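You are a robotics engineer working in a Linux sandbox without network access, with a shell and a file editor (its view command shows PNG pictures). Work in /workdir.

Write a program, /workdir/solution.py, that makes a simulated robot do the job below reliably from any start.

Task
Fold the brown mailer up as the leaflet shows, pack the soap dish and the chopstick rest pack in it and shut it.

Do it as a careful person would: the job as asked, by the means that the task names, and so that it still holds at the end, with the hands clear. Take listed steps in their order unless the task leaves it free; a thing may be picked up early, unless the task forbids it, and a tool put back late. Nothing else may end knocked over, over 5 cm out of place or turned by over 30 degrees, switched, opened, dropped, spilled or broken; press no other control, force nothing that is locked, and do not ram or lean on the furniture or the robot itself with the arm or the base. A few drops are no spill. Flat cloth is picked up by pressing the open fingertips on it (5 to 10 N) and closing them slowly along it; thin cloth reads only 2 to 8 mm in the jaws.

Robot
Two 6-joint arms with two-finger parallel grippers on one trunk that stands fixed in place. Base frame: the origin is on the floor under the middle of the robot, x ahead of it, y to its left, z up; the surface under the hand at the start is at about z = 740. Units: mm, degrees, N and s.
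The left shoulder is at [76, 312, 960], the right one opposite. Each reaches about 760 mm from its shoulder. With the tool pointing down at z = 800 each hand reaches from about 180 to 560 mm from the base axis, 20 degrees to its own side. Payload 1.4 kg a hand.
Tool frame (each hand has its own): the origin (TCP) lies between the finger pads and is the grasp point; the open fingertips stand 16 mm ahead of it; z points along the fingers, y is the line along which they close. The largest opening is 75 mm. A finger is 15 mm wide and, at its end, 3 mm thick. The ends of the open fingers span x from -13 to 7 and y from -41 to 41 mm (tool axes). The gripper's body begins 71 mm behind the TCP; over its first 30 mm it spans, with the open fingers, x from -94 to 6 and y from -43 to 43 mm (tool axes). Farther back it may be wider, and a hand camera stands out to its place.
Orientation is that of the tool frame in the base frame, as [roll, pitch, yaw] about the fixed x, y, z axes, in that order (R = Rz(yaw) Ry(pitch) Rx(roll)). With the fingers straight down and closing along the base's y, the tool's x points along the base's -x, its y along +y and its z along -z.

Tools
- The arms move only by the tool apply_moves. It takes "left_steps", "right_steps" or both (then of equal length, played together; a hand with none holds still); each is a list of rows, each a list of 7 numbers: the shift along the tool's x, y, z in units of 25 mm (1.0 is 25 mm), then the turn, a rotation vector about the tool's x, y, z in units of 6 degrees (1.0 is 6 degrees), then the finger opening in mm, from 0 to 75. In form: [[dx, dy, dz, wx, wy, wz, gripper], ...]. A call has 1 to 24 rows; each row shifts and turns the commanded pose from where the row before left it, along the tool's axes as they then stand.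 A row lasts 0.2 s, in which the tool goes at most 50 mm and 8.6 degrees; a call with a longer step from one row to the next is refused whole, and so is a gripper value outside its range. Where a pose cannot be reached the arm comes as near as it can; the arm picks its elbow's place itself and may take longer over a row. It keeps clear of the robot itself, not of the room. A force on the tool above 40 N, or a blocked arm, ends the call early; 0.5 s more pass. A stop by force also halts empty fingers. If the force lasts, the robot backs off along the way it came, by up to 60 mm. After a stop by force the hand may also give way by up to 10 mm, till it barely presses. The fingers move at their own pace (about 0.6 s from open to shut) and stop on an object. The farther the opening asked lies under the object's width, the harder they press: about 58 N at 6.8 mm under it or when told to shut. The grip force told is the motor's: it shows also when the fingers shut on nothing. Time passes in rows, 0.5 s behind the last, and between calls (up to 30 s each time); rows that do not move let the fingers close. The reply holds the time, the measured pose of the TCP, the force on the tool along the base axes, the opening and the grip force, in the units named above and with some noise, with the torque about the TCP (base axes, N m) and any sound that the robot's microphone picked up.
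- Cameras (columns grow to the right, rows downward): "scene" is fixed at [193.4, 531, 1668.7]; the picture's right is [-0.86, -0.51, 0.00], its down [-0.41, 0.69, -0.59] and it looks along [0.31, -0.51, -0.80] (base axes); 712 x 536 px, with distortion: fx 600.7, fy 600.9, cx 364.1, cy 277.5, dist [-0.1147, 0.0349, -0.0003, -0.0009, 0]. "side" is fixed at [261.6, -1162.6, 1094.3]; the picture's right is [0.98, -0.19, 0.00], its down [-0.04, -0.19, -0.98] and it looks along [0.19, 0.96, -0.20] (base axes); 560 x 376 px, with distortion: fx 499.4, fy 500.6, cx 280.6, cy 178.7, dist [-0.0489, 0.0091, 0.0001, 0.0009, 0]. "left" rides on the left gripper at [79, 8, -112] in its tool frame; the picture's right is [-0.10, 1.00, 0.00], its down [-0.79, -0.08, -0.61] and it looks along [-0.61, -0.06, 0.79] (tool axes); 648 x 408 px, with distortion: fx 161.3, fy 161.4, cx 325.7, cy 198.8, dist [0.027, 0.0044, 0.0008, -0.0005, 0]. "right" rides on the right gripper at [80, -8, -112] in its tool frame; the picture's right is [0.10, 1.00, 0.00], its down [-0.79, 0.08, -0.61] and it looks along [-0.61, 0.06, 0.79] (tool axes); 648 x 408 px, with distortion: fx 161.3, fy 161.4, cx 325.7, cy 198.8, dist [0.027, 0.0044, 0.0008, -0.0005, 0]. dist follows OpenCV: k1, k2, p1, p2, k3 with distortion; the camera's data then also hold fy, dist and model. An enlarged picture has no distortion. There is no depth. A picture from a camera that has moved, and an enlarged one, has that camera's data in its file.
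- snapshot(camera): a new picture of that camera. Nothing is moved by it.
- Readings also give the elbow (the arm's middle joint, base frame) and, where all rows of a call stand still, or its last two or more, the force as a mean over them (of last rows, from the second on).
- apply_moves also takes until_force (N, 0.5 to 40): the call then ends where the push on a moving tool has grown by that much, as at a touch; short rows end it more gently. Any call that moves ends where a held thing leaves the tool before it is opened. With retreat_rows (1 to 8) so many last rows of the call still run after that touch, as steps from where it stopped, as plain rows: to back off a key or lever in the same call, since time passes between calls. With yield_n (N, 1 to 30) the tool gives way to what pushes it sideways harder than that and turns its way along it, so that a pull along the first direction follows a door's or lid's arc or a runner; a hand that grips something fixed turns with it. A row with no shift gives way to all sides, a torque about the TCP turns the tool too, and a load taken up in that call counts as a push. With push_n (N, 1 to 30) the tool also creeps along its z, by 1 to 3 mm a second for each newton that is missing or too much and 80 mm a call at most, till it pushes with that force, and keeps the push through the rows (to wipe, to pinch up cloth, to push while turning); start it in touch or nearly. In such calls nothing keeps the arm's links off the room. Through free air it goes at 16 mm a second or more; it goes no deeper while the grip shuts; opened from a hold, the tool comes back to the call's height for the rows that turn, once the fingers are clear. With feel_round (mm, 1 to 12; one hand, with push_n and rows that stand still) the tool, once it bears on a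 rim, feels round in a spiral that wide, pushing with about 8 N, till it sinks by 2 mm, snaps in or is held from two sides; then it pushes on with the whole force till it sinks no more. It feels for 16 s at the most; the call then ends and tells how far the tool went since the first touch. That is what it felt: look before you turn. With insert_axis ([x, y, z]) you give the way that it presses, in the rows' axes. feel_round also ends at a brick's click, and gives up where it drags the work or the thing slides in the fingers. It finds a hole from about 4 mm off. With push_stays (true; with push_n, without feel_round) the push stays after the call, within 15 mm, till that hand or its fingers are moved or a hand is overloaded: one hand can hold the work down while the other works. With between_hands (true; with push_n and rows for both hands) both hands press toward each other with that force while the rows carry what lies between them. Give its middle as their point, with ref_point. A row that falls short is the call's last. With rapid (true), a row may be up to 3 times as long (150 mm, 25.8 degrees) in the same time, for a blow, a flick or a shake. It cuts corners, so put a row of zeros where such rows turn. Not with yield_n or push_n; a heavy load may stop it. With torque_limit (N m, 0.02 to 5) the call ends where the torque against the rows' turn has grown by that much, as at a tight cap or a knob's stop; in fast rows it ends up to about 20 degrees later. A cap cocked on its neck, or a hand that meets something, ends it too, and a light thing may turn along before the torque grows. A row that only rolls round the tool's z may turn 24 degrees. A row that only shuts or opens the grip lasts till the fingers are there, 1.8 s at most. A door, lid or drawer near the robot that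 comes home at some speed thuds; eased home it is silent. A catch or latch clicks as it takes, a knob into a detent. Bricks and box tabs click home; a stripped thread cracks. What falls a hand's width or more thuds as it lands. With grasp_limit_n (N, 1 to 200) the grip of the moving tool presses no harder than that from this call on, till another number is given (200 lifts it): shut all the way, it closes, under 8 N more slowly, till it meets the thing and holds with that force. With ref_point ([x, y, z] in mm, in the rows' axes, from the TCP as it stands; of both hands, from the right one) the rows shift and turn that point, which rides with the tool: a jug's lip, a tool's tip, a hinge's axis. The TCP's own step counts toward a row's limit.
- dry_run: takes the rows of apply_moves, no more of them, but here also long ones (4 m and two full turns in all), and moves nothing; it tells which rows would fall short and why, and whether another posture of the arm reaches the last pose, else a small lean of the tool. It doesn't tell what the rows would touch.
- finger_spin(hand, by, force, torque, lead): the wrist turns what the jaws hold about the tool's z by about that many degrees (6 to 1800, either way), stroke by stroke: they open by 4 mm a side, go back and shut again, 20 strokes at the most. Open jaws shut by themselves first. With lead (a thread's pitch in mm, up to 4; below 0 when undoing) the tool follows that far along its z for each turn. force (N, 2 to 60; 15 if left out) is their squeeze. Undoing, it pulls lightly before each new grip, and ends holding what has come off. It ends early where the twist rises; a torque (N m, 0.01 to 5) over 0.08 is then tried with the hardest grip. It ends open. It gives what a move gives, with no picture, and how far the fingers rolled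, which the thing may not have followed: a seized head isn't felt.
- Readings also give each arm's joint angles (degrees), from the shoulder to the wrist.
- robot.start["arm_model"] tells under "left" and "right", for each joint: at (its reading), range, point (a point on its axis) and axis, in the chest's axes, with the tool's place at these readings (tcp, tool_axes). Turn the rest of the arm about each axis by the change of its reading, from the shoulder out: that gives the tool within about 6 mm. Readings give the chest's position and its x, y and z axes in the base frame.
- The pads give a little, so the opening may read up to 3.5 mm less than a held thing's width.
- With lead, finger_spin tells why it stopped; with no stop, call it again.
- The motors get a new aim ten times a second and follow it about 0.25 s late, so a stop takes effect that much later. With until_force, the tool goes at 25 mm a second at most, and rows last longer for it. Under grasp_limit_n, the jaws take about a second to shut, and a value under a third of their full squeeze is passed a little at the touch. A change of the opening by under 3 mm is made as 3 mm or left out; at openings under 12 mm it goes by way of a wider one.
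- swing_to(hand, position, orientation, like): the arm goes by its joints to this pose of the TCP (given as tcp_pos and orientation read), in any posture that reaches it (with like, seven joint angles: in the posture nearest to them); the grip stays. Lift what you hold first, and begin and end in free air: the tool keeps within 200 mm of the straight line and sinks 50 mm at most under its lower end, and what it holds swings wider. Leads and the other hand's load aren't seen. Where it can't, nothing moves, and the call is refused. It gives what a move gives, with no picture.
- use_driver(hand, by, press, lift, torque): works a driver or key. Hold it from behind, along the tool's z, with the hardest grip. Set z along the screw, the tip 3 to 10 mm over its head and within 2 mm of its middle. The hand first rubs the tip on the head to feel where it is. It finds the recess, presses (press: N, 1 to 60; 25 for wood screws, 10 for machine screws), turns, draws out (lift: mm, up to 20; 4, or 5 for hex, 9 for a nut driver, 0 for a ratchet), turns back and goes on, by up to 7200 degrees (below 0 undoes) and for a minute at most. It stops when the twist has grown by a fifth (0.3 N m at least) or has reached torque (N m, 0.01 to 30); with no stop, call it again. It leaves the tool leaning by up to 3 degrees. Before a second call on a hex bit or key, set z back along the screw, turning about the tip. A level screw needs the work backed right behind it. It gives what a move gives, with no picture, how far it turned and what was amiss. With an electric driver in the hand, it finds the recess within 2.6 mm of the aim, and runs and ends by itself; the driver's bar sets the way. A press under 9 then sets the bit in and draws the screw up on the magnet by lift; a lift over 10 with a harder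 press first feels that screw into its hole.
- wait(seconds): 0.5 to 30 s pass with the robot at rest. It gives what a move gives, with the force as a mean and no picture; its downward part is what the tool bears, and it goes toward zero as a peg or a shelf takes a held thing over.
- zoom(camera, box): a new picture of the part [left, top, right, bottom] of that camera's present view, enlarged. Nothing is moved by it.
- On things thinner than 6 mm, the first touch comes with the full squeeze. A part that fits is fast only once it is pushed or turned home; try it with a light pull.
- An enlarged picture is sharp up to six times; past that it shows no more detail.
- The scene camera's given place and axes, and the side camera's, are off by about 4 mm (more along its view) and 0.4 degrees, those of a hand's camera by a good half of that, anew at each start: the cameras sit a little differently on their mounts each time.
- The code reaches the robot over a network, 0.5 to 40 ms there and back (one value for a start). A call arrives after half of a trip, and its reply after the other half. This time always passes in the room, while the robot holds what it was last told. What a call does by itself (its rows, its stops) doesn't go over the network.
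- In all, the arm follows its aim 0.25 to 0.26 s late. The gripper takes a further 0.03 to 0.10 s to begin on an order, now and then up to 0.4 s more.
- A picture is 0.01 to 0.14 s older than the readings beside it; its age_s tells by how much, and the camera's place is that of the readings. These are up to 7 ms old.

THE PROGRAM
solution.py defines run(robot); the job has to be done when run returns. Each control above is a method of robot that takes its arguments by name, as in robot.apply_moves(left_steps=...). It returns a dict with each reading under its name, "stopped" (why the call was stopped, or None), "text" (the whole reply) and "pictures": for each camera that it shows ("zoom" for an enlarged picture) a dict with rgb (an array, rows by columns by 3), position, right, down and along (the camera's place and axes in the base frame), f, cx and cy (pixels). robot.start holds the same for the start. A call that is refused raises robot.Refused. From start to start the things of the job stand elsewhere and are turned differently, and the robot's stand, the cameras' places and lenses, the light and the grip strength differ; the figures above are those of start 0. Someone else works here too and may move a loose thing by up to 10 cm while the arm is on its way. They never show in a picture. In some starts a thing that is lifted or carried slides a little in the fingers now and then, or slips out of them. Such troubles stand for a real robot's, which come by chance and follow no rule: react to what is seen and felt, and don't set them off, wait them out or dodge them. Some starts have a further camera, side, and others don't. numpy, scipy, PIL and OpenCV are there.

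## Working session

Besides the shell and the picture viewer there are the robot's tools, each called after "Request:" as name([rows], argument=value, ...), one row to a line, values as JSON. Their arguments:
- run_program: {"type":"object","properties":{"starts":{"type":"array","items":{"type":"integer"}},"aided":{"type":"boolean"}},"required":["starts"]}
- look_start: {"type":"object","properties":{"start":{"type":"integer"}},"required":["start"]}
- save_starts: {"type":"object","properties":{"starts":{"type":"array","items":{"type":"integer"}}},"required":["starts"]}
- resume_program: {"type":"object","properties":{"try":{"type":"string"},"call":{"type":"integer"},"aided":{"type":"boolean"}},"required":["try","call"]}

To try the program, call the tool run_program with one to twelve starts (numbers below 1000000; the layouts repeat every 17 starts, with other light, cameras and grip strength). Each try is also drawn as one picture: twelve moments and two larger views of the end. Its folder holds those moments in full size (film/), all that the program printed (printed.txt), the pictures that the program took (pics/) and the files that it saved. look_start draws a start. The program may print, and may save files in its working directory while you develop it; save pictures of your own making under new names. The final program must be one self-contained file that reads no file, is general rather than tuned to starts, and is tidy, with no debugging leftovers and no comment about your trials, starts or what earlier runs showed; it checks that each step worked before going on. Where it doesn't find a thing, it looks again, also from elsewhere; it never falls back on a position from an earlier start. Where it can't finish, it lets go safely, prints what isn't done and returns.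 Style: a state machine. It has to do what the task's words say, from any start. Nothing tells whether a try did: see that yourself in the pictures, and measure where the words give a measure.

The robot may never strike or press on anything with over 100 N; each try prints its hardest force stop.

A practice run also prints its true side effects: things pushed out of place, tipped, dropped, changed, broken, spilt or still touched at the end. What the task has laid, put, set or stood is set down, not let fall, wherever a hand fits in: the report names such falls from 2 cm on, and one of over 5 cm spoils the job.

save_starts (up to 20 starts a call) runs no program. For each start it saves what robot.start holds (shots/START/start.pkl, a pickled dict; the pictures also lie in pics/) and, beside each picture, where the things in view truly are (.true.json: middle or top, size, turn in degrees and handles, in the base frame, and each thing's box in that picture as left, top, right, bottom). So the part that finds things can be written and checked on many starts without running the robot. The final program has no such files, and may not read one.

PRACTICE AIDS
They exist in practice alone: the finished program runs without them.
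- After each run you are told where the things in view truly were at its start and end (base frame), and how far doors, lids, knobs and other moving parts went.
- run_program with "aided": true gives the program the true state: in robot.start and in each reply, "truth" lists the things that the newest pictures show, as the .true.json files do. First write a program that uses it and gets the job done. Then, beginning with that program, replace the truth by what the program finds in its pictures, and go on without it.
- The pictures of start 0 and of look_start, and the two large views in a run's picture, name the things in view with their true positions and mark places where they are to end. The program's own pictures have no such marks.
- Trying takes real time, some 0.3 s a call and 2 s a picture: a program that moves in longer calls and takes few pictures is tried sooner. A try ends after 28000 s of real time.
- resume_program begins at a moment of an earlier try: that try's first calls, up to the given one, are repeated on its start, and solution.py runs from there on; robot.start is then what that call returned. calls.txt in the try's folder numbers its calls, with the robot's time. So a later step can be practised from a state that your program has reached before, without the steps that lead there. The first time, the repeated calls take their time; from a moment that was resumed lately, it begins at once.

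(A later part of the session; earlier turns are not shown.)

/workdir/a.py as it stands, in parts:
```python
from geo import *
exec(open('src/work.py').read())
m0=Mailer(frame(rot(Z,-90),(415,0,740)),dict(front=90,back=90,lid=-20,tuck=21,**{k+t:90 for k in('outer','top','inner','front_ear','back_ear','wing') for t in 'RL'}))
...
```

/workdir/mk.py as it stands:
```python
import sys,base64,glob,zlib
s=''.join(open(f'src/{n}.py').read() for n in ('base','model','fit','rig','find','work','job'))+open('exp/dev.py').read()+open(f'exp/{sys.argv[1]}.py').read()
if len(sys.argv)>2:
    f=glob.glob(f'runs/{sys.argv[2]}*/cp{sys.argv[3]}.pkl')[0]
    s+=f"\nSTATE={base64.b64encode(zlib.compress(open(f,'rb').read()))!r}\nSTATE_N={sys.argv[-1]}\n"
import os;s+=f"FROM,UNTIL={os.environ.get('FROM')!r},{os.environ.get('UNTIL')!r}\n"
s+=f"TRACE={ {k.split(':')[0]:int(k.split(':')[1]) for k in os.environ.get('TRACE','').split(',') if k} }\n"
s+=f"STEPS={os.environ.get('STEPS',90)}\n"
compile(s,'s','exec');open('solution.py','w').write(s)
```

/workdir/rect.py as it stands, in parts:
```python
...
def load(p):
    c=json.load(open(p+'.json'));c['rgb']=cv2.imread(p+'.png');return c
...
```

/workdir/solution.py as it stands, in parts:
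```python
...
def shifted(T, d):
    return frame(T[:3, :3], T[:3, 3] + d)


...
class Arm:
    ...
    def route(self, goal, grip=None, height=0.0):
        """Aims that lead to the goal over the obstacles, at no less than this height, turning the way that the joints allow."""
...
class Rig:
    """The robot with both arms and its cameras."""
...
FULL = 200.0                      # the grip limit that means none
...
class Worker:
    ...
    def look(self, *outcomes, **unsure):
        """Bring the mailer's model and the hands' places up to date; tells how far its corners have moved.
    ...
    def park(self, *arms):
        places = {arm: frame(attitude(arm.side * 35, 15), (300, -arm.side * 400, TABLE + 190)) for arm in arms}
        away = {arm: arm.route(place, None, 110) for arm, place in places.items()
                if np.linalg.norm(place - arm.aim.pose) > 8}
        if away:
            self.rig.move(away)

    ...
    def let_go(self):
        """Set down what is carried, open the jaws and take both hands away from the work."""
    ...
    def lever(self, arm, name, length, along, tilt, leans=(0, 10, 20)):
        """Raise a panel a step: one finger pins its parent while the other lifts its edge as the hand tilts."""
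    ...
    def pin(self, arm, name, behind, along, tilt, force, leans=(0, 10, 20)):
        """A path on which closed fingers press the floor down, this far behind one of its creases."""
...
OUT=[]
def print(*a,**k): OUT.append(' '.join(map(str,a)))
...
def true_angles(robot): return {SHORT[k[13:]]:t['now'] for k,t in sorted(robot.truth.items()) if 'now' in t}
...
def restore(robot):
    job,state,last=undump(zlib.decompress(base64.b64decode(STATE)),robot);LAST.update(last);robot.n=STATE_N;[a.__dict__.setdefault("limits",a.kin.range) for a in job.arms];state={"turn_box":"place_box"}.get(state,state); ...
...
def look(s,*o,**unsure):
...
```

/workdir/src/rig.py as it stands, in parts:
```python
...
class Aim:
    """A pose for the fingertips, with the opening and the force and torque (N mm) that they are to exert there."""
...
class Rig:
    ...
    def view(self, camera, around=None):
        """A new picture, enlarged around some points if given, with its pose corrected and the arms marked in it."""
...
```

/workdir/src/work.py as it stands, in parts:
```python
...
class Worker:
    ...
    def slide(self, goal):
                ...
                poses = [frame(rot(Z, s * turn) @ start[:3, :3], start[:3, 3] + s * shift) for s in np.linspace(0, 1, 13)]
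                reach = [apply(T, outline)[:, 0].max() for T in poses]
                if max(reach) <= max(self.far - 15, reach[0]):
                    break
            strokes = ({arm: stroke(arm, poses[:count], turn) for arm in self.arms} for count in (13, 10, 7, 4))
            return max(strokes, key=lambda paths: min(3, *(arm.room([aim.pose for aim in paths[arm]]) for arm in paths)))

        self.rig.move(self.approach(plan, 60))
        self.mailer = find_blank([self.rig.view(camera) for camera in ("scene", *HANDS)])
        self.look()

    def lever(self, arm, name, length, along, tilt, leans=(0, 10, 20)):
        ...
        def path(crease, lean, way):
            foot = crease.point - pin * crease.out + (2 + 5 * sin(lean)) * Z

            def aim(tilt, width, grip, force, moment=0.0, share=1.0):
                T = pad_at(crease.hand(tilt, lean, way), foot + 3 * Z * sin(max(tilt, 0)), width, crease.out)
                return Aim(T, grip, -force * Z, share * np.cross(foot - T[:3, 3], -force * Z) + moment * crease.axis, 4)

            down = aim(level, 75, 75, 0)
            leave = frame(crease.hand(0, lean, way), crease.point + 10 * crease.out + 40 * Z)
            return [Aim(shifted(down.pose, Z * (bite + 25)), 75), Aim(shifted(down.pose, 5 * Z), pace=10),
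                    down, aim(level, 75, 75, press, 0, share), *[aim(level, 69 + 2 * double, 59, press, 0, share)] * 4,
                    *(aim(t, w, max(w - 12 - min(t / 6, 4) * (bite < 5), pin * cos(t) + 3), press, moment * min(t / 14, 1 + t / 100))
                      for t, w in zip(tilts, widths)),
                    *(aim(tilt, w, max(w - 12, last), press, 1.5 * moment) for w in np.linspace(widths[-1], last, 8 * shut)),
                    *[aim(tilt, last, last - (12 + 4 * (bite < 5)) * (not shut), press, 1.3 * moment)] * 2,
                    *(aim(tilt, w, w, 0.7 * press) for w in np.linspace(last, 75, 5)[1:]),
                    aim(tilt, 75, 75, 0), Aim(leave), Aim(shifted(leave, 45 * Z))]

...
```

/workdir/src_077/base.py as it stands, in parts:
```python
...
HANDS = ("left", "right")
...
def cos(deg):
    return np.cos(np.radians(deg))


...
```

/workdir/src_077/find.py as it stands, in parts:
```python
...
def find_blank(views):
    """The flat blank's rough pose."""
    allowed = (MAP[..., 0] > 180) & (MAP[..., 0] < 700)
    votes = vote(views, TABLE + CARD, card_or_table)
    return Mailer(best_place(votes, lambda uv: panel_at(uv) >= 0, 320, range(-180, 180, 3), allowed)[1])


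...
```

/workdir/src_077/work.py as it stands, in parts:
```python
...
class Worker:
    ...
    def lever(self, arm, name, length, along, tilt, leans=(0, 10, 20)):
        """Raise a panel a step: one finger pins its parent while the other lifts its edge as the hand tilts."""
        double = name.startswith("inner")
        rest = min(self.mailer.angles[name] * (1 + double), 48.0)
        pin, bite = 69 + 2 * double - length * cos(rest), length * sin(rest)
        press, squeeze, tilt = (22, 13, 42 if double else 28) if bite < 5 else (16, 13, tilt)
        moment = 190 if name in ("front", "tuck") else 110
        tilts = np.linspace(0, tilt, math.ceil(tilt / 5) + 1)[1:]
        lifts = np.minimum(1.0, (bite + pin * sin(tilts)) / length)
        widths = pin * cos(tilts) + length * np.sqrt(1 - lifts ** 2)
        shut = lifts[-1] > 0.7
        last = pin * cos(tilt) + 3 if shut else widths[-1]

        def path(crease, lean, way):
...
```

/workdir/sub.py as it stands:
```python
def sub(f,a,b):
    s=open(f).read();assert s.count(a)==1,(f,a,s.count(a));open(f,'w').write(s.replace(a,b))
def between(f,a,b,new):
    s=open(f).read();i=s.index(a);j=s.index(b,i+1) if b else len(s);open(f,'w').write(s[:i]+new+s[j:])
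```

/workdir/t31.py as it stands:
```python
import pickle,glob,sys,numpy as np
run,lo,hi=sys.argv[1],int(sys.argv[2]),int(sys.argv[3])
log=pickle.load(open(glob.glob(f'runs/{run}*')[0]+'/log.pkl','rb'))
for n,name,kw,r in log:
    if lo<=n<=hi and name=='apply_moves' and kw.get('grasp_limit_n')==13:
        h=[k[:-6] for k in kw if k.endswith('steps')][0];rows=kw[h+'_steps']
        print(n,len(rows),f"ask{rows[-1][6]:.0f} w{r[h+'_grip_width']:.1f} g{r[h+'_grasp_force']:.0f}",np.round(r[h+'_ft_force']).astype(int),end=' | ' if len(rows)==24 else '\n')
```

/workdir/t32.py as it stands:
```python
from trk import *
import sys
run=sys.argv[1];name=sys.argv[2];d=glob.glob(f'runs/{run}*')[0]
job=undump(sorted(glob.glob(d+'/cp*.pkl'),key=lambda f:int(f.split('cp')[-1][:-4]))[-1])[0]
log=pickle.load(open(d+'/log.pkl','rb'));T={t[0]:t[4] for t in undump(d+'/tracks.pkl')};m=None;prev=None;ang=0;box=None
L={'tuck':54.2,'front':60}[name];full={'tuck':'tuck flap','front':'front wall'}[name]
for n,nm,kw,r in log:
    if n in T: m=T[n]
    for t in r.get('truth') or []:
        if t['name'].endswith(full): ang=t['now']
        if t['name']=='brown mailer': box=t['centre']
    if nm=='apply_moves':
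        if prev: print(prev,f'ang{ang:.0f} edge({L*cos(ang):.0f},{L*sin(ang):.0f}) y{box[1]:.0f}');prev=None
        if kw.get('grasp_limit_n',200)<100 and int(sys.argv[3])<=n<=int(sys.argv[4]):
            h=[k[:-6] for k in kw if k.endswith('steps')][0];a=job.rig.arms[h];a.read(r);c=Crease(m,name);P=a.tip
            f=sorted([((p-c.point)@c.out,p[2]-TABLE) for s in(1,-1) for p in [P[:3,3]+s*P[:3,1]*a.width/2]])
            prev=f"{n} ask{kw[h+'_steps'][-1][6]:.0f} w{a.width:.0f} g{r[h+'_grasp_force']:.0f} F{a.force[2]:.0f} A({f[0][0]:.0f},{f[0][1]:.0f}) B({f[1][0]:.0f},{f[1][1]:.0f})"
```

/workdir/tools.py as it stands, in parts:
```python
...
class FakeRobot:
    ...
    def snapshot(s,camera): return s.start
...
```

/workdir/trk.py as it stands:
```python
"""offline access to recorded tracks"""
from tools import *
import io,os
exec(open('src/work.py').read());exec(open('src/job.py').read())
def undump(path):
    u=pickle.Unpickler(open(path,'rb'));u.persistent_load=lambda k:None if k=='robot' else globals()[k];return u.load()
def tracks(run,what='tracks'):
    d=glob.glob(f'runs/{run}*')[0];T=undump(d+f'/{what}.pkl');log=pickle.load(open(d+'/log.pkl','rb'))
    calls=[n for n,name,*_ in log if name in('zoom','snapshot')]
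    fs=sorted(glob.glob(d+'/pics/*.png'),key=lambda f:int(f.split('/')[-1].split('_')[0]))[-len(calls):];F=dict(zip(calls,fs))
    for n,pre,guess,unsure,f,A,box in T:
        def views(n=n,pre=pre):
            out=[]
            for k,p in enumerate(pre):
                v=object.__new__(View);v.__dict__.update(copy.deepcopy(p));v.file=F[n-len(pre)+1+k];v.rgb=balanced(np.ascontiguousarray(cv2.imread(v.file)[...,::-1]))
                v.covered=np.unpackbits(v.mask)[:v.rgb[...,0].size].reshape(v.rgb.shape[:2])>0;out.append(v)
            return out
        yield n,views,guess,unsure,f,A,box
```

```bash
cd /workdir && python3 t32.py 081 tuck 300 400 | head -24; tail -2 runs/081*/out.txt
```

```text
303 ask75 w74 g0 F4 A(-15,2) B(60,2) ang10 edge(53,9) y-39
307 ask75 w74 g0 F3 A(-15,2) B(60,2) ang10 edge(53,9) y-39
311 ask75 w74 g0 F6 A(-14,1) B(60,1) ang10 edge(53,9) y-39
315 ask75 w74 g0 F10 A(-15,1) B(60,1) ang10 edge(53,9) y-39
319 ask75 w74 g0 F12 A(-15,0) B(60,1) ang10 edge(53,9) y-39
323 ask75 w74 g0 F13 A(-14,-0) B(60,-0) ang10 edge(53,9) y-39
327 ask75 w74 g0 F16 A(-15,-1) B(60,-1) ang10 edge(53,9) y-39
331 ask59 w68 g10 F15 A(-16,-0) B(52,-1) ang10 edge(53,9) y-39
335 ask59 w68 g9 F16 A(-16,-0) B(52,-1) ang10 edge(53,9) y-39
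339 ask59 w68 g10 F16 A(-16,-0) B(52,-1) ang10 edge(53,9) y-39
343 ask59 w68 g10 F16 A(-16,-0) B(52,-1) ang16 edge(52,15) y-39
347 ask57 w67 g7 F15 A(-16,-0) B(52,5) ang23 edge(50,21) y-39
351 ask56 w64 g6 F15 A(-13,0) B(50,12) ang10 edge(53,10) y-42
355 ask56 w57 g0 F14 A(-9,1) B(46,16) ang10 edge(53,10) y-42
359 ask55 w54 g0 F13 A(-8,1) B(42,20) ang10 edge(53,10) y-42
363 ask54 w54 g0 F16 A(-9,1) B(39,25) ang10 edge(53,10) y-42
367 ask53 w54 g0 F14 A(-9,1) B(37,29) ang10 edge(53,9) y-42
371 ask52 w54 g0 F12 A(-9,1) B(34,33) ang10 edge(53,9) y-42
375 ask51 w50 g0 F13 A(-8,1) B(29,35) ang10 edge(53,9) y-42
379 ask49 w50 g0 F10 A(-9,2) B(26,38) ang10 edge(53,9) y-42
383 ask48 w48 g0 F11 A(-9,2) B(21,40) ang10 edge(53,9) y-42
387 ask48 w48 g0 F11 A(-8,2) B(21,40) ang10 edge(53,9) y-42
391 ask48 w48 g0 F10 A(-8,2) B(21,40) ang10 edge(53,9) y-42
395 ask64 w63 g0 F9 A(-9,2) B(29,52) ang10 edge(53,9) y-42
[482] q.96.96 box 374,-43,-5  
==lift_edges 482
```

```bash
cd /workdir && cat at.py | head -20; ./at.py 081 3 0.55 328 340 344 348 352 356
```

```text
#!/usr/bin/env python3
"""at.py run cols scale [x0,y0,x1,y1] n n n ... : pictures by my call numbers"""
import sys,glob,pickle,cv2
from tools import sheet
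a=sys.argv[1:];d=sorted(glob.glob('runs/*'))[-1] if a[0]=='last' else glob.glob(f'runs/{a[0]}*')[0]
calls=[n for n,name,*_ in pickle.load(open(d+'/log.pkl','rb')) if name in('zoom','snapshot')]
F=dict(zip(calls,sorted(glob.glob(d+'/pics/*.png'),key=lambda f:int(f.split('/')[-1].split('_')[0]))[-len(calls):]))
box=None;ims=[];L=[]
for x in a[3:]:
    if ',' in x: box=eval(x);continue
    i=cv2.imread(F[int(x)])[...,::-1];ims.append(i[box[1]:box[3],box[0]:box[2]] if box else i);L.append(x)
sheet(ims,int(a[1]),scale=float(a[2]),labels=L)
```

View /workdir/pics/m.png

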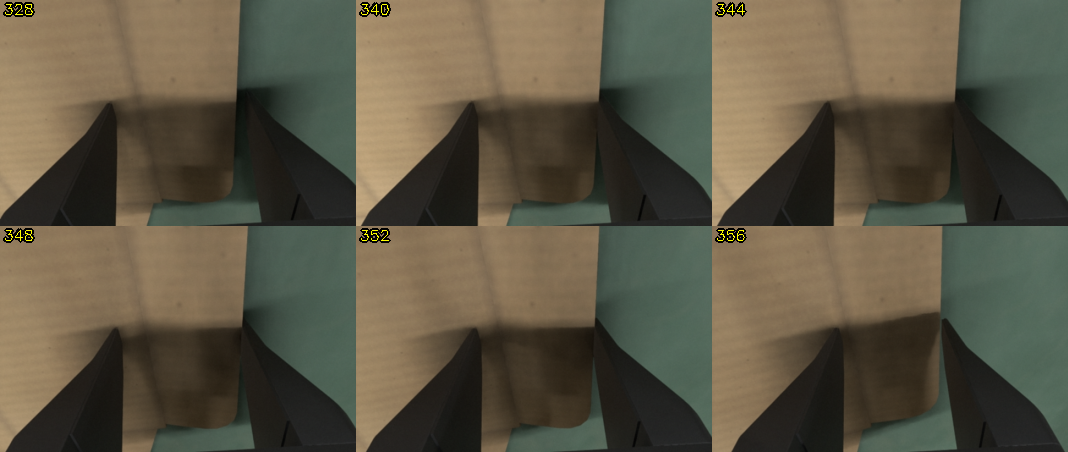

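```bash
cd /workdir && cp src_077/work.py src/work.py && python3 - <<'E'
from sub import *
sub('src/work.py','max(w - 12 - min(t / 6, 4) * (bite < 5), pin * cos(t) + 3)','max(w - 12 - min(2 * t, pin), pin * cos(t) + 3)')
sub('src/work.py','max(w - 12, last), press, 1.5','max(w - 12 - pin, last), press, 1.5')
sub('src/work.py','last - (12 + 4 * (bite < 5)) * (not shut)','last - (12 + pin) * (not shut)')
E
UNTIL=raise_walls python3 mk.py all 078_start16 128
```

```text
(no output)
```

Request:
resume_program(try="078_start16", call=128, aided=true)

```text
start 16: the program ran to its end; ended at 316 s after 181 calls; force stops 0; side effects: none; picture: runs/082_start16/film.png
truly, at the start (base frame, mm): brown mailer middle [419.0, -31.0, 741.0], turned -25.0 degrees; soap dish middle [572.0, 294.0, 749.0], turned 156.0 degrees; brown mailer inside top [421.0, -27.0, 743.0], turned -25.0 degrees; chopstick rest pack middle [379.0, -406.0, 748.0], turned 163.0 degrees; brown mailer front wall middle [382.0, -110.0, 741.0], turned to 0.0 degrees (shut 90.0, open 0.0); brown mailer left front ear middle [274.0, -58.0, 741.0], turned to -0.0 degrees (shut 90.0, open 0.0); brown mailer left outer wall middle [303.0, 24.0, 741.0], turned to -0.0 degrees (shut 90.0, open 0.0); brown mailer right front ear middle [492.0, -160.0, 741.0], turned to -0.0 degrees (shut 90.0, open 0.0); brown mailer left wall top middle [273.0, 38.0, 741.0], turned to 0.0 degrees (shut 90.0, open 0.0); brown mailer left inner wall middle [243.0, 52.0, 741.0], turned to 0.0 degrees (shut 90.0, open 0.0); brown mailer right outer wall middle [536.0, -85.0, 741.0], turned to -0.0 degrees (shut 90.0, open 0.0); brown mailer left back ear middle [347.0, 98.0, 741.0], turned to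 0.0 degrees (shut 90.0, open 0.0); brown mailer back wall middle [457.0, 49.0, 741.0], turned to -0.0 degrees (shut 90.0, open 0.0); brown mailer left lid wing middle [395.0, 173.0, 741.0], turned to 0.0 degrees (shut 90.0, open 0.0); brown mailer right wall top middle [566.0, -99.0, 741.0], turned to 0.0 degrees (shut 90.0, open 0.0); brown mailer right inner wall middle [596.0, -113.0, 741.0], turned to 0.0 degrees (shut 90.0, open 0.0)
truly, at the end (base frame, mm): brown mailer middle [371.0, -65.0, 741.0], turned -5.0 degrees; soap dish middle [382.0, 461.0, 749.0], turned -180.0 degrees; brown mailer inside top [372.0, -61.0, 743.0], turned -5.0 degrees; chopstick rest pack middle [381.0, -462.0, 748.0], turned 179.0 degrees; brown mailer front wall middle [364.0, -152.0, 744.0], turned to 5.1 degrees (shut 90.0, open 0.0); brown mailer left front ear middle [244.0, -140.0, 744.0], turned to 0.0 degrees (shut 90.0, open 0.0); brown mailer left outer wall middle [243.0, -54.0, 742.0], turned to 0.0 degrees (shut 90.0, open 0.0); brown mailer right front ear middle [484.0, -161.0, 744.0], turned to 0.0 degrees (shut 90.0, open 0.0); brown mailer left wall top middle [210.0, -51.0, 742.0], turned to -0.0 degrees (shut 90.0, open 0.0); brown mailer back wall middle [379.0, 23.0, 742.0], turned to 0.0 degrees (shut 90.0, open 0.0); brown mailer right outer wall middle [499.0, -76.0, 742.0], turned to 0.0 degrees (shut 90.0, open 0.0); brown mailer left back ear middle [259.0, 32.0, 742.0], turned to 0.0 degrees (shut 90.0, open 0.0); brown mailer left inner wall middle [178.0, -48.0, 742.0], turned to -0.0 degrees (shut 90.0, open 0.0); brown mailer right wall top middle [533.0, -79.0, 742.0], turned to 0.0 degrees (shut 90.0, open 0.0); brown mailer right back ear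 middle [499.0, 11.0, 742.0], turned to 0.0 degrees (shut 90.0, open 0.0); brown mailer right inner wall middle [565.0, -82.0, 742.0], turned to 0.0 degrees (shut 90.0, open 0.0)
truly, parts that move: brown mailer front wall turns from 90 (shut) to 0 (open) degrees: 0 at the start, 0 to 5.1 on the way, 5.1 at the end; brown mailer left front ear turns from 90 (shut) to 0 (open) degrees: -0 at the start, -0 to -0 on the way, 0 at the end; brown mailer left outer wall turns from 90 (shut) to 0 (open) degrees: -0 at the start, -0 to -0 on the way, 0 at the end; brown mailer right front ear turns from 90 (shut) to 0 (open) degrees: -0 at the start, -0 to -0 on the way, 0 at the end; brown mailer left wall top turns from 90 (shut) to 0 (open) degrees: 0 at the start, 0 to 0 on the way, -0 at the end; brown mailer left inner wall turns from 90 (shut) to 0 (open) degrees: 0 at the start, 0 to 0 on the way, -0 at the end; brown mailer right outer wall turns from 90 (shut) to 0 (open) degrees: -0 at the start, -0 to -0 on the way, 0 at the end; brown mailer left back ear turns from 90 (shut) to 0 (open) degrees: 0 at the start, 0 to 0 on the way, 0 at the end
real 218 [309] q.93.88 box 371,-65,-5 front=5
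```

```bash
cd /workdir && cat runs/082*/out.txt | cut -c1-110; python3 t31.py 082 128 400
```

```text
==lift_edges 128
[144] q.96.96 box 375,-34,-6 tuck=7 
[159] q.96.96 box 375,-35,-6  
[173] q.96.96 box 375,-38,-5  
[188] q.96.96 box 375,-41,-5  
[203] q.96.96 box 375,-42,-5  
[218] q.97.97 box 374,-47,-5 tuck=9 
[233] q.96.96 box 374,-50,-5  
[248] q.96.95 box 374,-53,-5  
[263] q.95.95 box 373,-58,-5  
[278] q.95.95 box 373,-58,-5 tuck=17 
[293] q.95.86 box 372,-63,-5 tuck=33 
[309] q.93.88 box 371,-65,-5 front=5 
139 24 ask69 w68.1 g0 [ 2 -2 15] | 140 18 ask75 w74.5 g0 [ 1 -1 -2]
154 24 ask34 w34.5 g0 [-1  2  8] | 155 21 ask75 w74.8 g0 [ 0 -1 -1]
168 24 ask33 w34.5 g0 [-1  0  9] | 169 21 ask75 w74.8 g0 [-1  0 -1]
183 24 ask33 w32.0 g0 [1 2 7] | 184 21 ask75 w75.0 g0 [ 0 -1 -1]
198 24 ask33 w32.9 g0 [-3  2  9] | 199 21 ask75 w75.0 g0 [ 1  0 -1]
213 24 ask33 w34.3 g0 [0 1 8] | 214 21 ask75 w74.5 g0 [ 4 -1 -1]
228 24 ask33 w31.5 g0 [-1  2  6] | 229 21 ask75 w74.8 g0 [ 1  0 -1]
243 24 ask33 w31.3 g0 [ 2 -2  6] | 244 21 ask75 w74.8 g0 [ 0  0 -2]
258 24 ask32 w31.7 g0 [-1  1  8] | 259 21 ask75 w75.0 g0 [ 0 -1 -1]
273 24 ask33 w33.6 g0 [-2  2  9] | 274 21 ask75 w75.0 g0 [ 0 -1  0]
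288 24 ask30 w42.8 g7 [ 3 -2 10] | 289 21 ask75 w75.0 g0 [0 0 0]
304 24 ask70 w69.0 g0 [ 2  2 15] | 305 18 ask75 w75.0 g0 [ 2  1 -2]
```

```bash
cd /workdir && python3 - <<'E'
from sub import *
sub('src/work.py','''                return Aim(T, grip, -force * Z, share * np.cross(foot - T[:3, 3], -force * Z) + moment * crease.axis, 4)
''','''                push = -force * Z - min(moment / 8, 7) * crease.out
                return Aim(T, grip, push, share * np.cross(foot - T[:3, 3], push) + moment * crease.axis, 4)
''')
E
STEPS=6 UNTIL=raise_walls python3 mk.py all 078_start16 128
```

```text
(no output)
```

Request:
resume_program(try="078_start16", call=128, aided=true)

```text
start 16: the program ran to its end; ended at 218 s after 92 calls; force stops 0; side effects: none; picture: runs/083_start16/film.png
truly, at the start (base frame, mm): brown mailer middle [419.0, -31.0, 741.0], turned -25.0 degrees; soap dish middle [572.0, 294.0, 749.0], turned 156.0 degrees; brown mailer inside top [421.0, -27.0, 743.0], turned -25.0 degrees; chopstick rest pack middle [379.0, -406.0, 748.0], turned 163.0 degrees; brown mailer front wall middle [382.0, -110.0, 741.0], turned to 0.0 degrees (shut 90.0, open 0.0); brown mailer left front ear middle [274.0, -58.0, 741.0], turned to -0.0 degrees (shut 90.0, open 0.0); brown mailer left outer wall middle [303.0, 24.0, 741.0], turned to -0.0 degrees (shut 90.0, open 0.0); brown mailer right front ear middle [492.0, -160.0, 741.0], turned to -0.0 degrees (shut 90.0, open 0.0); brown mailer left wall top middle [273.0, 38.0, 741.0], turned to 0.0 degrees (shut 90.0, open 0.0); brown mailer left inner wall middle [243.0, 52.0, 741.0], turned to 0.0 degrees (shut 90.0, open 0.0); brown mailer right outer wall middle [536.0,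 -85.0, 741.0], turned to -0.0 degrees (shut 90.0, open 0.0); brown mailer left back ear middle [347.0, 98.0, 741.0], turned to 0.0 degrees (shut 90.0, open 0.0); brown mailer back wall middle [457.0, 49.0, 741.0], turned to -0.0 degrees (shut 90.0, open 0.0); brown mailer left lid wing middle [395.0, 173.0, 741.0], turned to 0.0 degrees (shut 90.0, open 0.0); brown mailer right wall top middle [566.0, -99.0, 741.0], turned to 0.0 degrees (shut 90.0, open 0.0); brown mailer right inner wall middle [596.0, -113.0, 741.0], turned to 0.0 degrees (shut 90.0, open 0.0)
truly, at the end (base frame, mm): brown mailer middle [369.0, -30.0, 742.0], turned -6.0 degrees; soap dish middle [382.0, 461.0, 749.0], turned -180.0 degrees; brown mailer inside top [370.0, -26.0, 743.0], turned -6.0 degrees; chopstick rest pack middle [381.0, -462.0, 748.0], turned 179.0 degrees; brown mailer front wall middle [360.0, -115.0, 753.0], turned to 22.3 degrees (shut 90.0, open 0.0); brown mailer left front ear middle [240.0, -100.0, 752.0], turned to 0.0 degrees (shut 90.0, open 0.0); brown mailer left outer wall middle [242.0, -16.0, 742.0], turned to 0.0 degrees (shut 90.0, open 0.0); brown mailer right front ear middle [479.0, -127.0, 752.0], turned to 0.0 degrees (shut 90.0, open 0.0); brown mailer left wall top middle [208.0, -12.0, 742.0], turned to -0.0 degrees (shut 90.0, open 0.0); brown mailer back wall middle [379.0, 57.0, 742.0], turned to -0.0 degrees (shut 90.0, open 0.0); brown mailer right outer wall middle [497.0, -45.0, 742.0], turned to 0.1 degrees (shut 90.0, open 0.0); brown mailer left inner wall middle [176.0, -8.0, 742.0], turned to -0.0 degrees (shut 90.0, open 0.0); brown mailer left back ear middle [259.0, 69.0, 742.0], turned to 0.0 degrees (shut 90.0, open 0.0); brown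 mailer right wall top middle [530.0, -48.0, 742.0], turned to -0.0 degrees (shut 90.0, open 0.0); brown mailer right back ear middle [499.0, 42.0, 742.0], turned to 0.0 degrees (shut 90.0, open 0.0); brown mailer right inner wall middle [563.0, -52.0, 742.0], turned to -0.0 degrees (shut 90.0, open 0.0)
truly, parts that move: brown mailer front wall turns from 90 (shut) to 0 (open) degrees: 0 at the start, 0 to 52.2 on the way, 22.3 at the end; brown mailer left front ear turns from 90 (shut) to 0 (open) degrees: -0 at the start, -0 to -0 on the way, 0 at the end; brown mailer left outer wall turns from 90 (shut) to 0 (open) degrees: -0 at the start, -0 to 0.2 on the way, 0 at the end; brown mailer right front ear turns from 90 (shut) to 0 (open) degrees: -0 at the start, -0 to -0 on the way, 0 at the end; brown mailer left wall top turns from 90 (shut) to 0 (open) degrees: 0 at the start, 0 to 0 on the way, -0 at the end; brown mailer left inner wall turns from 90 (shut) to 0 (open) degrees: 0 at the start, 0 to 0 on the way, -0 at the end; brown mailer right outer wall turns from 90 (shut) to 0 (open) degrees: -0 at the start, -0 to 0.1 on the way, 0.1 at the end; brown mailer left back ear turns from 90 (shut) to 0 (open) degrees: 0 at the start, 0 to 0 on the way, 0 at the end
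real 108 ==lift_edges 220
```

```bash
cd /workdir && cat runs/083*/out.txt | cut -c1-110; python3 t31.py 083 128 400
```

```text
==lift_edges 128
[144] q.95.90 box 375,-36,-6 tuck=14 
[159] q.95.87 box 370,-52,-6 tuck=29 
[175] q.91.88 box 370,-52,-6 front=10 
[190] q.92.92 box 369,-44,-7  
[205] q.92.92 box 369,-37,-7  
[220] q.87.73 box 369,-30,-6 front=22 
==lift_edges 220
139 24 ask40 w47.6 g0 [ 0  4 16] | 140 20 ask75 w74.5 g0 [ 5  0 -1]
154 24 ask30 w48.3 g8 [-1  7 11] | 155 23 ask75 w74.8 g0 [ 2 -1 -1]
170 24 ask47 w46.7 g0 [ 1 -2 16] | 171 20 ask75 w74.8 g0 [ 0  0 -2]
185 24 ask42 w42.6 g0 [-1 -5  8] | 186 22 ask75 w75.0 g0 [-1  0 -1]
200 24 ask42 w42.8 g0 [-2 -7  9] | 201 22 ask75 w75.0 g0 [ 3  2 -2]
215 24 ask42 w55.2 g9 [-2 -6 12] | 216 22 ask75 w75.0 g0 [ 2  1 -1]
```

```bash
cd /workdir && cat > exp/lv.py <<'E'
PAR=dict(push=7,sq=13,press=16)
_move=Rig.move
def move(s,paths,squeeze=None):
    if squeeze!=13 or not PAR.get('on'): return _move(s,paths,squeeze)
    (arm,aims),=paths.items();_move(s,{arm:aims[:-7]},PAR['sq']);r=s.robot.log[-1][3];s.robot.snapshot(camera=arm.hand)
    RES.append(f"{true_angles(s.robot).get('front',-1):.0f}/w{arm.width:.0f}")
    _move(s,{arm:aims[-7:]},PAR['sq'])
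Rig.move=move;RES=[]
def main(robot):
    job,state=restore(robot);arm=job.front_arm;al=-30*np.sign(job.mailer.pose[0,0]);y0=job.mailer.pose[1,3];R={}
    job.park(job.lid_arm);job.lever(arm,'front',60,al,48)
    for rep in range(4):
        for p in ((7,13,16),(11,13,16),(7,9,16),(11,9,16),(9,11,21)):
            PAR.update(push=p[0],sq=p[1],press=p[2],on=1);y=job.mailer.pose[1,3]
            try: job.lever(arm,'front',60,al,17)
            except Trouble as e: print('T',str(e)[:40]);job.let_go();job.look();continue
            R.setdefault(p,[]).append(RES[-1]+f'/d{job.mailer.pose[1,3]-y:.0f}')
            d=y0-job.mailer.pose[1,3]
            if abs(d)>25:
                PAR['on']=0;a=job.pin(arm,'front',117,0,0,6);job.rig.move({arm:arm.route(a[0].pose,0,60)+a+[Aim(shifted(a[2].pose,1.5*d*Y),force=-6*Z+3*np.sign(d)*Y,pace=8),Aim(shifted(a[0].pose,1.5*d*Y))]},FULL);job.look()
    del OUT[:];print(job.mailer.angles['front'])
    for p,v in R.items(): print(p,*v)
E
python3 mk.py lv 078_start16 128 && sed -i 's/min(moment \/ 8, 7)/min(moment \/ 6, PAR["push"])/; s/else (16, 13, tilt)/else (PAR["press"], 13, tilt)/' solution.py && grep -c 'PAR\["' solution.py
```

```text
2
```

Request:
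resume_program(try="078_start16", call=128, aided=true)

```text
start 16: the program ran to its end; ended at 557 s after 400 calls; force stops 2, the hardest at 40 N; side effects: none; picture: runs/084_start16/film.png
truly, at the start (base frame, mm): brown mailer middle [419.0, -31.0, 741.0], turned -25.0 degrees; soap dish middle [572.0, 294.0, 749.0], turned 156.0 degrees; brown mailer inside top [421.0, -27.0, 743.0], turned -25.0 degrees; chopstick rest pack middle [379.0, -406.0, 748.0], turned 163.0 degrees; brown mailer front wall middle [382.0, -110.0, 741.0], turned to 0.0 degrees (shut 90.0, open 0.0); brown mailer left front ear middle [274.0, -58.0, 741.0], turned to -0.0 degrees (shut 90.0, open 0.0); brown mailer left outer wall middle [303.0, 24.0, 741.0], turned to -0.0 degrees (shut 90.0, open 0.0); brown mailer right front ear middle [492.0, -160.0, 741.0], turned to -0.0 degrees (shut 90.0, open 0.0); brown mailer left wall top middle [273.0, 38.0, 741.0], turned to 0.0 degrees (shut 90.0, open 0.0); brown mailer left inner wall middle [243.0, 52.0, 741.0], turned to 0.0 degrees (shut 90.0, open 0.0); brown mailer right outer wall middle [536.0, -85.0, 741.0], turned to -0.0 degrees (shut 90.0, open 0.0); brown mailer left back ear middle [347.0, 98.0, 741.0], turned to 0.0 degrees (shut 90.0, open 0.0); brown mailer back wall middle [457.0, 49.0, 741.0], turned to -0.0 degrees (shut 90.0, open 0.0); brown mailer left lid wing middle [395.0, 173.0, 741.0], turned to 0.0 degrees (shut 90.0, open 0.0); brown mailer right wall top middle [566.0, -99.0, 741.0], turned to 0.0 degrees (shut 90.0, open 0.0); brown mailer right inner wall middle [596.0, -113.0, 741.0], turned to 0.0 degrees (shut 90.0, open 0.0)
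truly, at the end (base frame, mm): brown mailer middle [403.0, -28.0, 742.0], turned 2.0 degrees; soap dish middle [382.0, 461.0, 749.0], turned -180.0 degrees; brown mailer inside top [403.0, -24.0, 743.0], turned 2.0 degrees; chopstick rest pack middle [381.0, -462.0, 748.0], turned 179.0 degrees; brown mailer back wall middle [401.0, 60.0, 742.0], turned to -0.0 degrees (shut 90.0, open 0.0); brown mailer left back ear middle [281.0, 55.0, 742.0], turned to 0.1 degrees (shut 90.0, open 0.0); brown mailer front wall middle [405.0, -113.0, 751.0], turned to 18.5 degrees (shut 90.0, open 0.0); brown mailer left outer wall middle [275.0, -31.0, 742.0], turned to 0.1 degrees (shut 90.0, open 0.0); brown mailer lid middle [399.0, 146.0, 742.0], turned to -0.0 degrees (shut 90.0, open 0.0); brown mailer right back ear middle [521.0, 62.0, 742.0], turned to 0.2 degrees (shut 90.0, open 0.0); brown mailer right outer wall middle [532.0, -24.0, 742.0], turned to 0.1 degrees (shut 90.0, open 0.0); brown mailer left wall top middle [241.0, -32.0, 742.0], turned to -0.0 degrees (shut 90.0, open 0.0); brown mailer left lid wing middle [290.0, 144.0, 742.0], turned to 0.0 degrees (shut 90.0, open 0.0); brown mailer left front ear middle [285.0, -116.0, 751.0], turned to -0.0 degrees (shut 90.0, open 0.0); brown mailer right wall top middle [565.0, -23.0, 742.0], turned to -0.0 degrees (shut 90.0, open 0.0); brown mailer right lid wing middle [508.0, 149.0, 742.0], turned to 0.1 degrees (shut 90.0, open 0.0)
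truly, parts that move: brown mailer front wall turns from 90 (shut) to 0 (open) degrees: 0 at the start, 0 to 41.6 on the way, 18.5 at the end; brown mailer left front ear turns from 90 (shut) to 0 (open) degrees: -0 at the start, -0 to -0 on the way, -0 at the end; brown mailer left outer wall turns from 90 (shut) to 0 (open) degrees: -0 at the start, -0 to 0.2 on the way, 0.1 at the end; brown mailer right front ear turns from 90 (shut) to 0 (open) degrees: -0 at the start, -0 to -0 on the way, 0 at the end; brown mailer left wall top turns from 90 (shut) to 0 (open) degrees: 0 at the start, -0.1 to 0 on the way, -0 at the end; brown mailer left inner wall turns from 90 (shut) to 0 (open) degrees: 0 at the start, -0.1 to 0 on the way, -0 at the end; brown mailer right outer wall turns from 90 (shut) to 0 (open) degrees: -0 at the start, -0 to 0.4 on the way, 0.1 at the end; brown mailer left back ear turns from 90 (shut) to 0 (open) degrees: 0 at the start, 0 to 0.1 on the way, 0.1 at the end
real 550 (9, 11, 21) 37/w67/d-1 39/w67/d0 42/w60/d4
```

```bash
cd /workdir && cat runs/084*/out.txt | cut -c1-150 | tail -8
```

```text
17.965979466812787
(7, 13, 16) 27/w54/d9 26/w59/d10 35/w55/d10 38/w54/d9
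(11, 13, 16) 25/w53/d28 25/w56/d30 27/w56/d31 34/w54/d27
(7, 9, 16) 19/w53/d11 27/w56/d11 30/w56/d9 40/w60/d4
(11, 9, 16) 22/w55/d28 26/w56/d27 28/w56/d30
(9, 11, 21) 37/w67/d-1 39/w67/d0 42/w60/d4
```

```bash
cd /workdir && python3 - <<'E'
import pickle,numpy as np
for run in ('084_start16','078_start9'):
  log=pickle.load(open(f'runs/{run}/log.pkl','rb'))
  for n,name,kw,r in log:
    if name=='apply_moves' and r['stopped']:
        rows=[v for k,v in kw.items() if k.endswith('steps')][0]
        print(n,kw.get('grasp_limit_n'),r['stopped'][:150],[round(x[6]) for x in rows])
E
```

```text
233 11 stopped in row 21 (right hand): the force on the tool passed its limit at 40 N (the readings are from after the stop); the commanded pose is now the m [75, 75, 75, 75, 75, 75, 75, 75, 75, 59, 59, 59, 59, 48, 48, 48, 47, 46, 46, 46, 46]
498 9 stopped in row 18 (right hand): the force on the tool passed its limit at 40 N (the readings are from after the stop); the commanded pose is now the m [75, 75, 75, 75, 75, 75, 75, 75, 59, 59, 59, 59, 48, 48, 48, 48, 45, 44, 44, 44, 44]
173 13 stopped in row 22 (right hand): the force on the tool passed its limit at 40 N (the readings are from after the stop); the commanded pose is now the m [75, 75, 75, 75, 75, 75, 75, 75, 75, 75, 59, 59, 59, 59, 56, 56, 55, 54, 53, 52, 52, 52, 52, 70]
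```

```bash
cd /workdir && python3 - <<'E'
from sub import *
sub('src/work.py','min(moment / 8, 7)','min(moment / 6, 8)')
sub('src/work.py','else (16, 13, tilt)','else (20, 11, tilt)')
sub('src/work.py','''        self.mailer = find_blank([self.rig.view(camera) for camera in ("scene", *HANDS)])
''','''        self.mailer.pose = find_blank([self.rig.view(camera) for camera in ("scene", *HANDS)]).pose
''')
E
cp -r src src_084; python3 mk.py all
```

```text
(no output)
```

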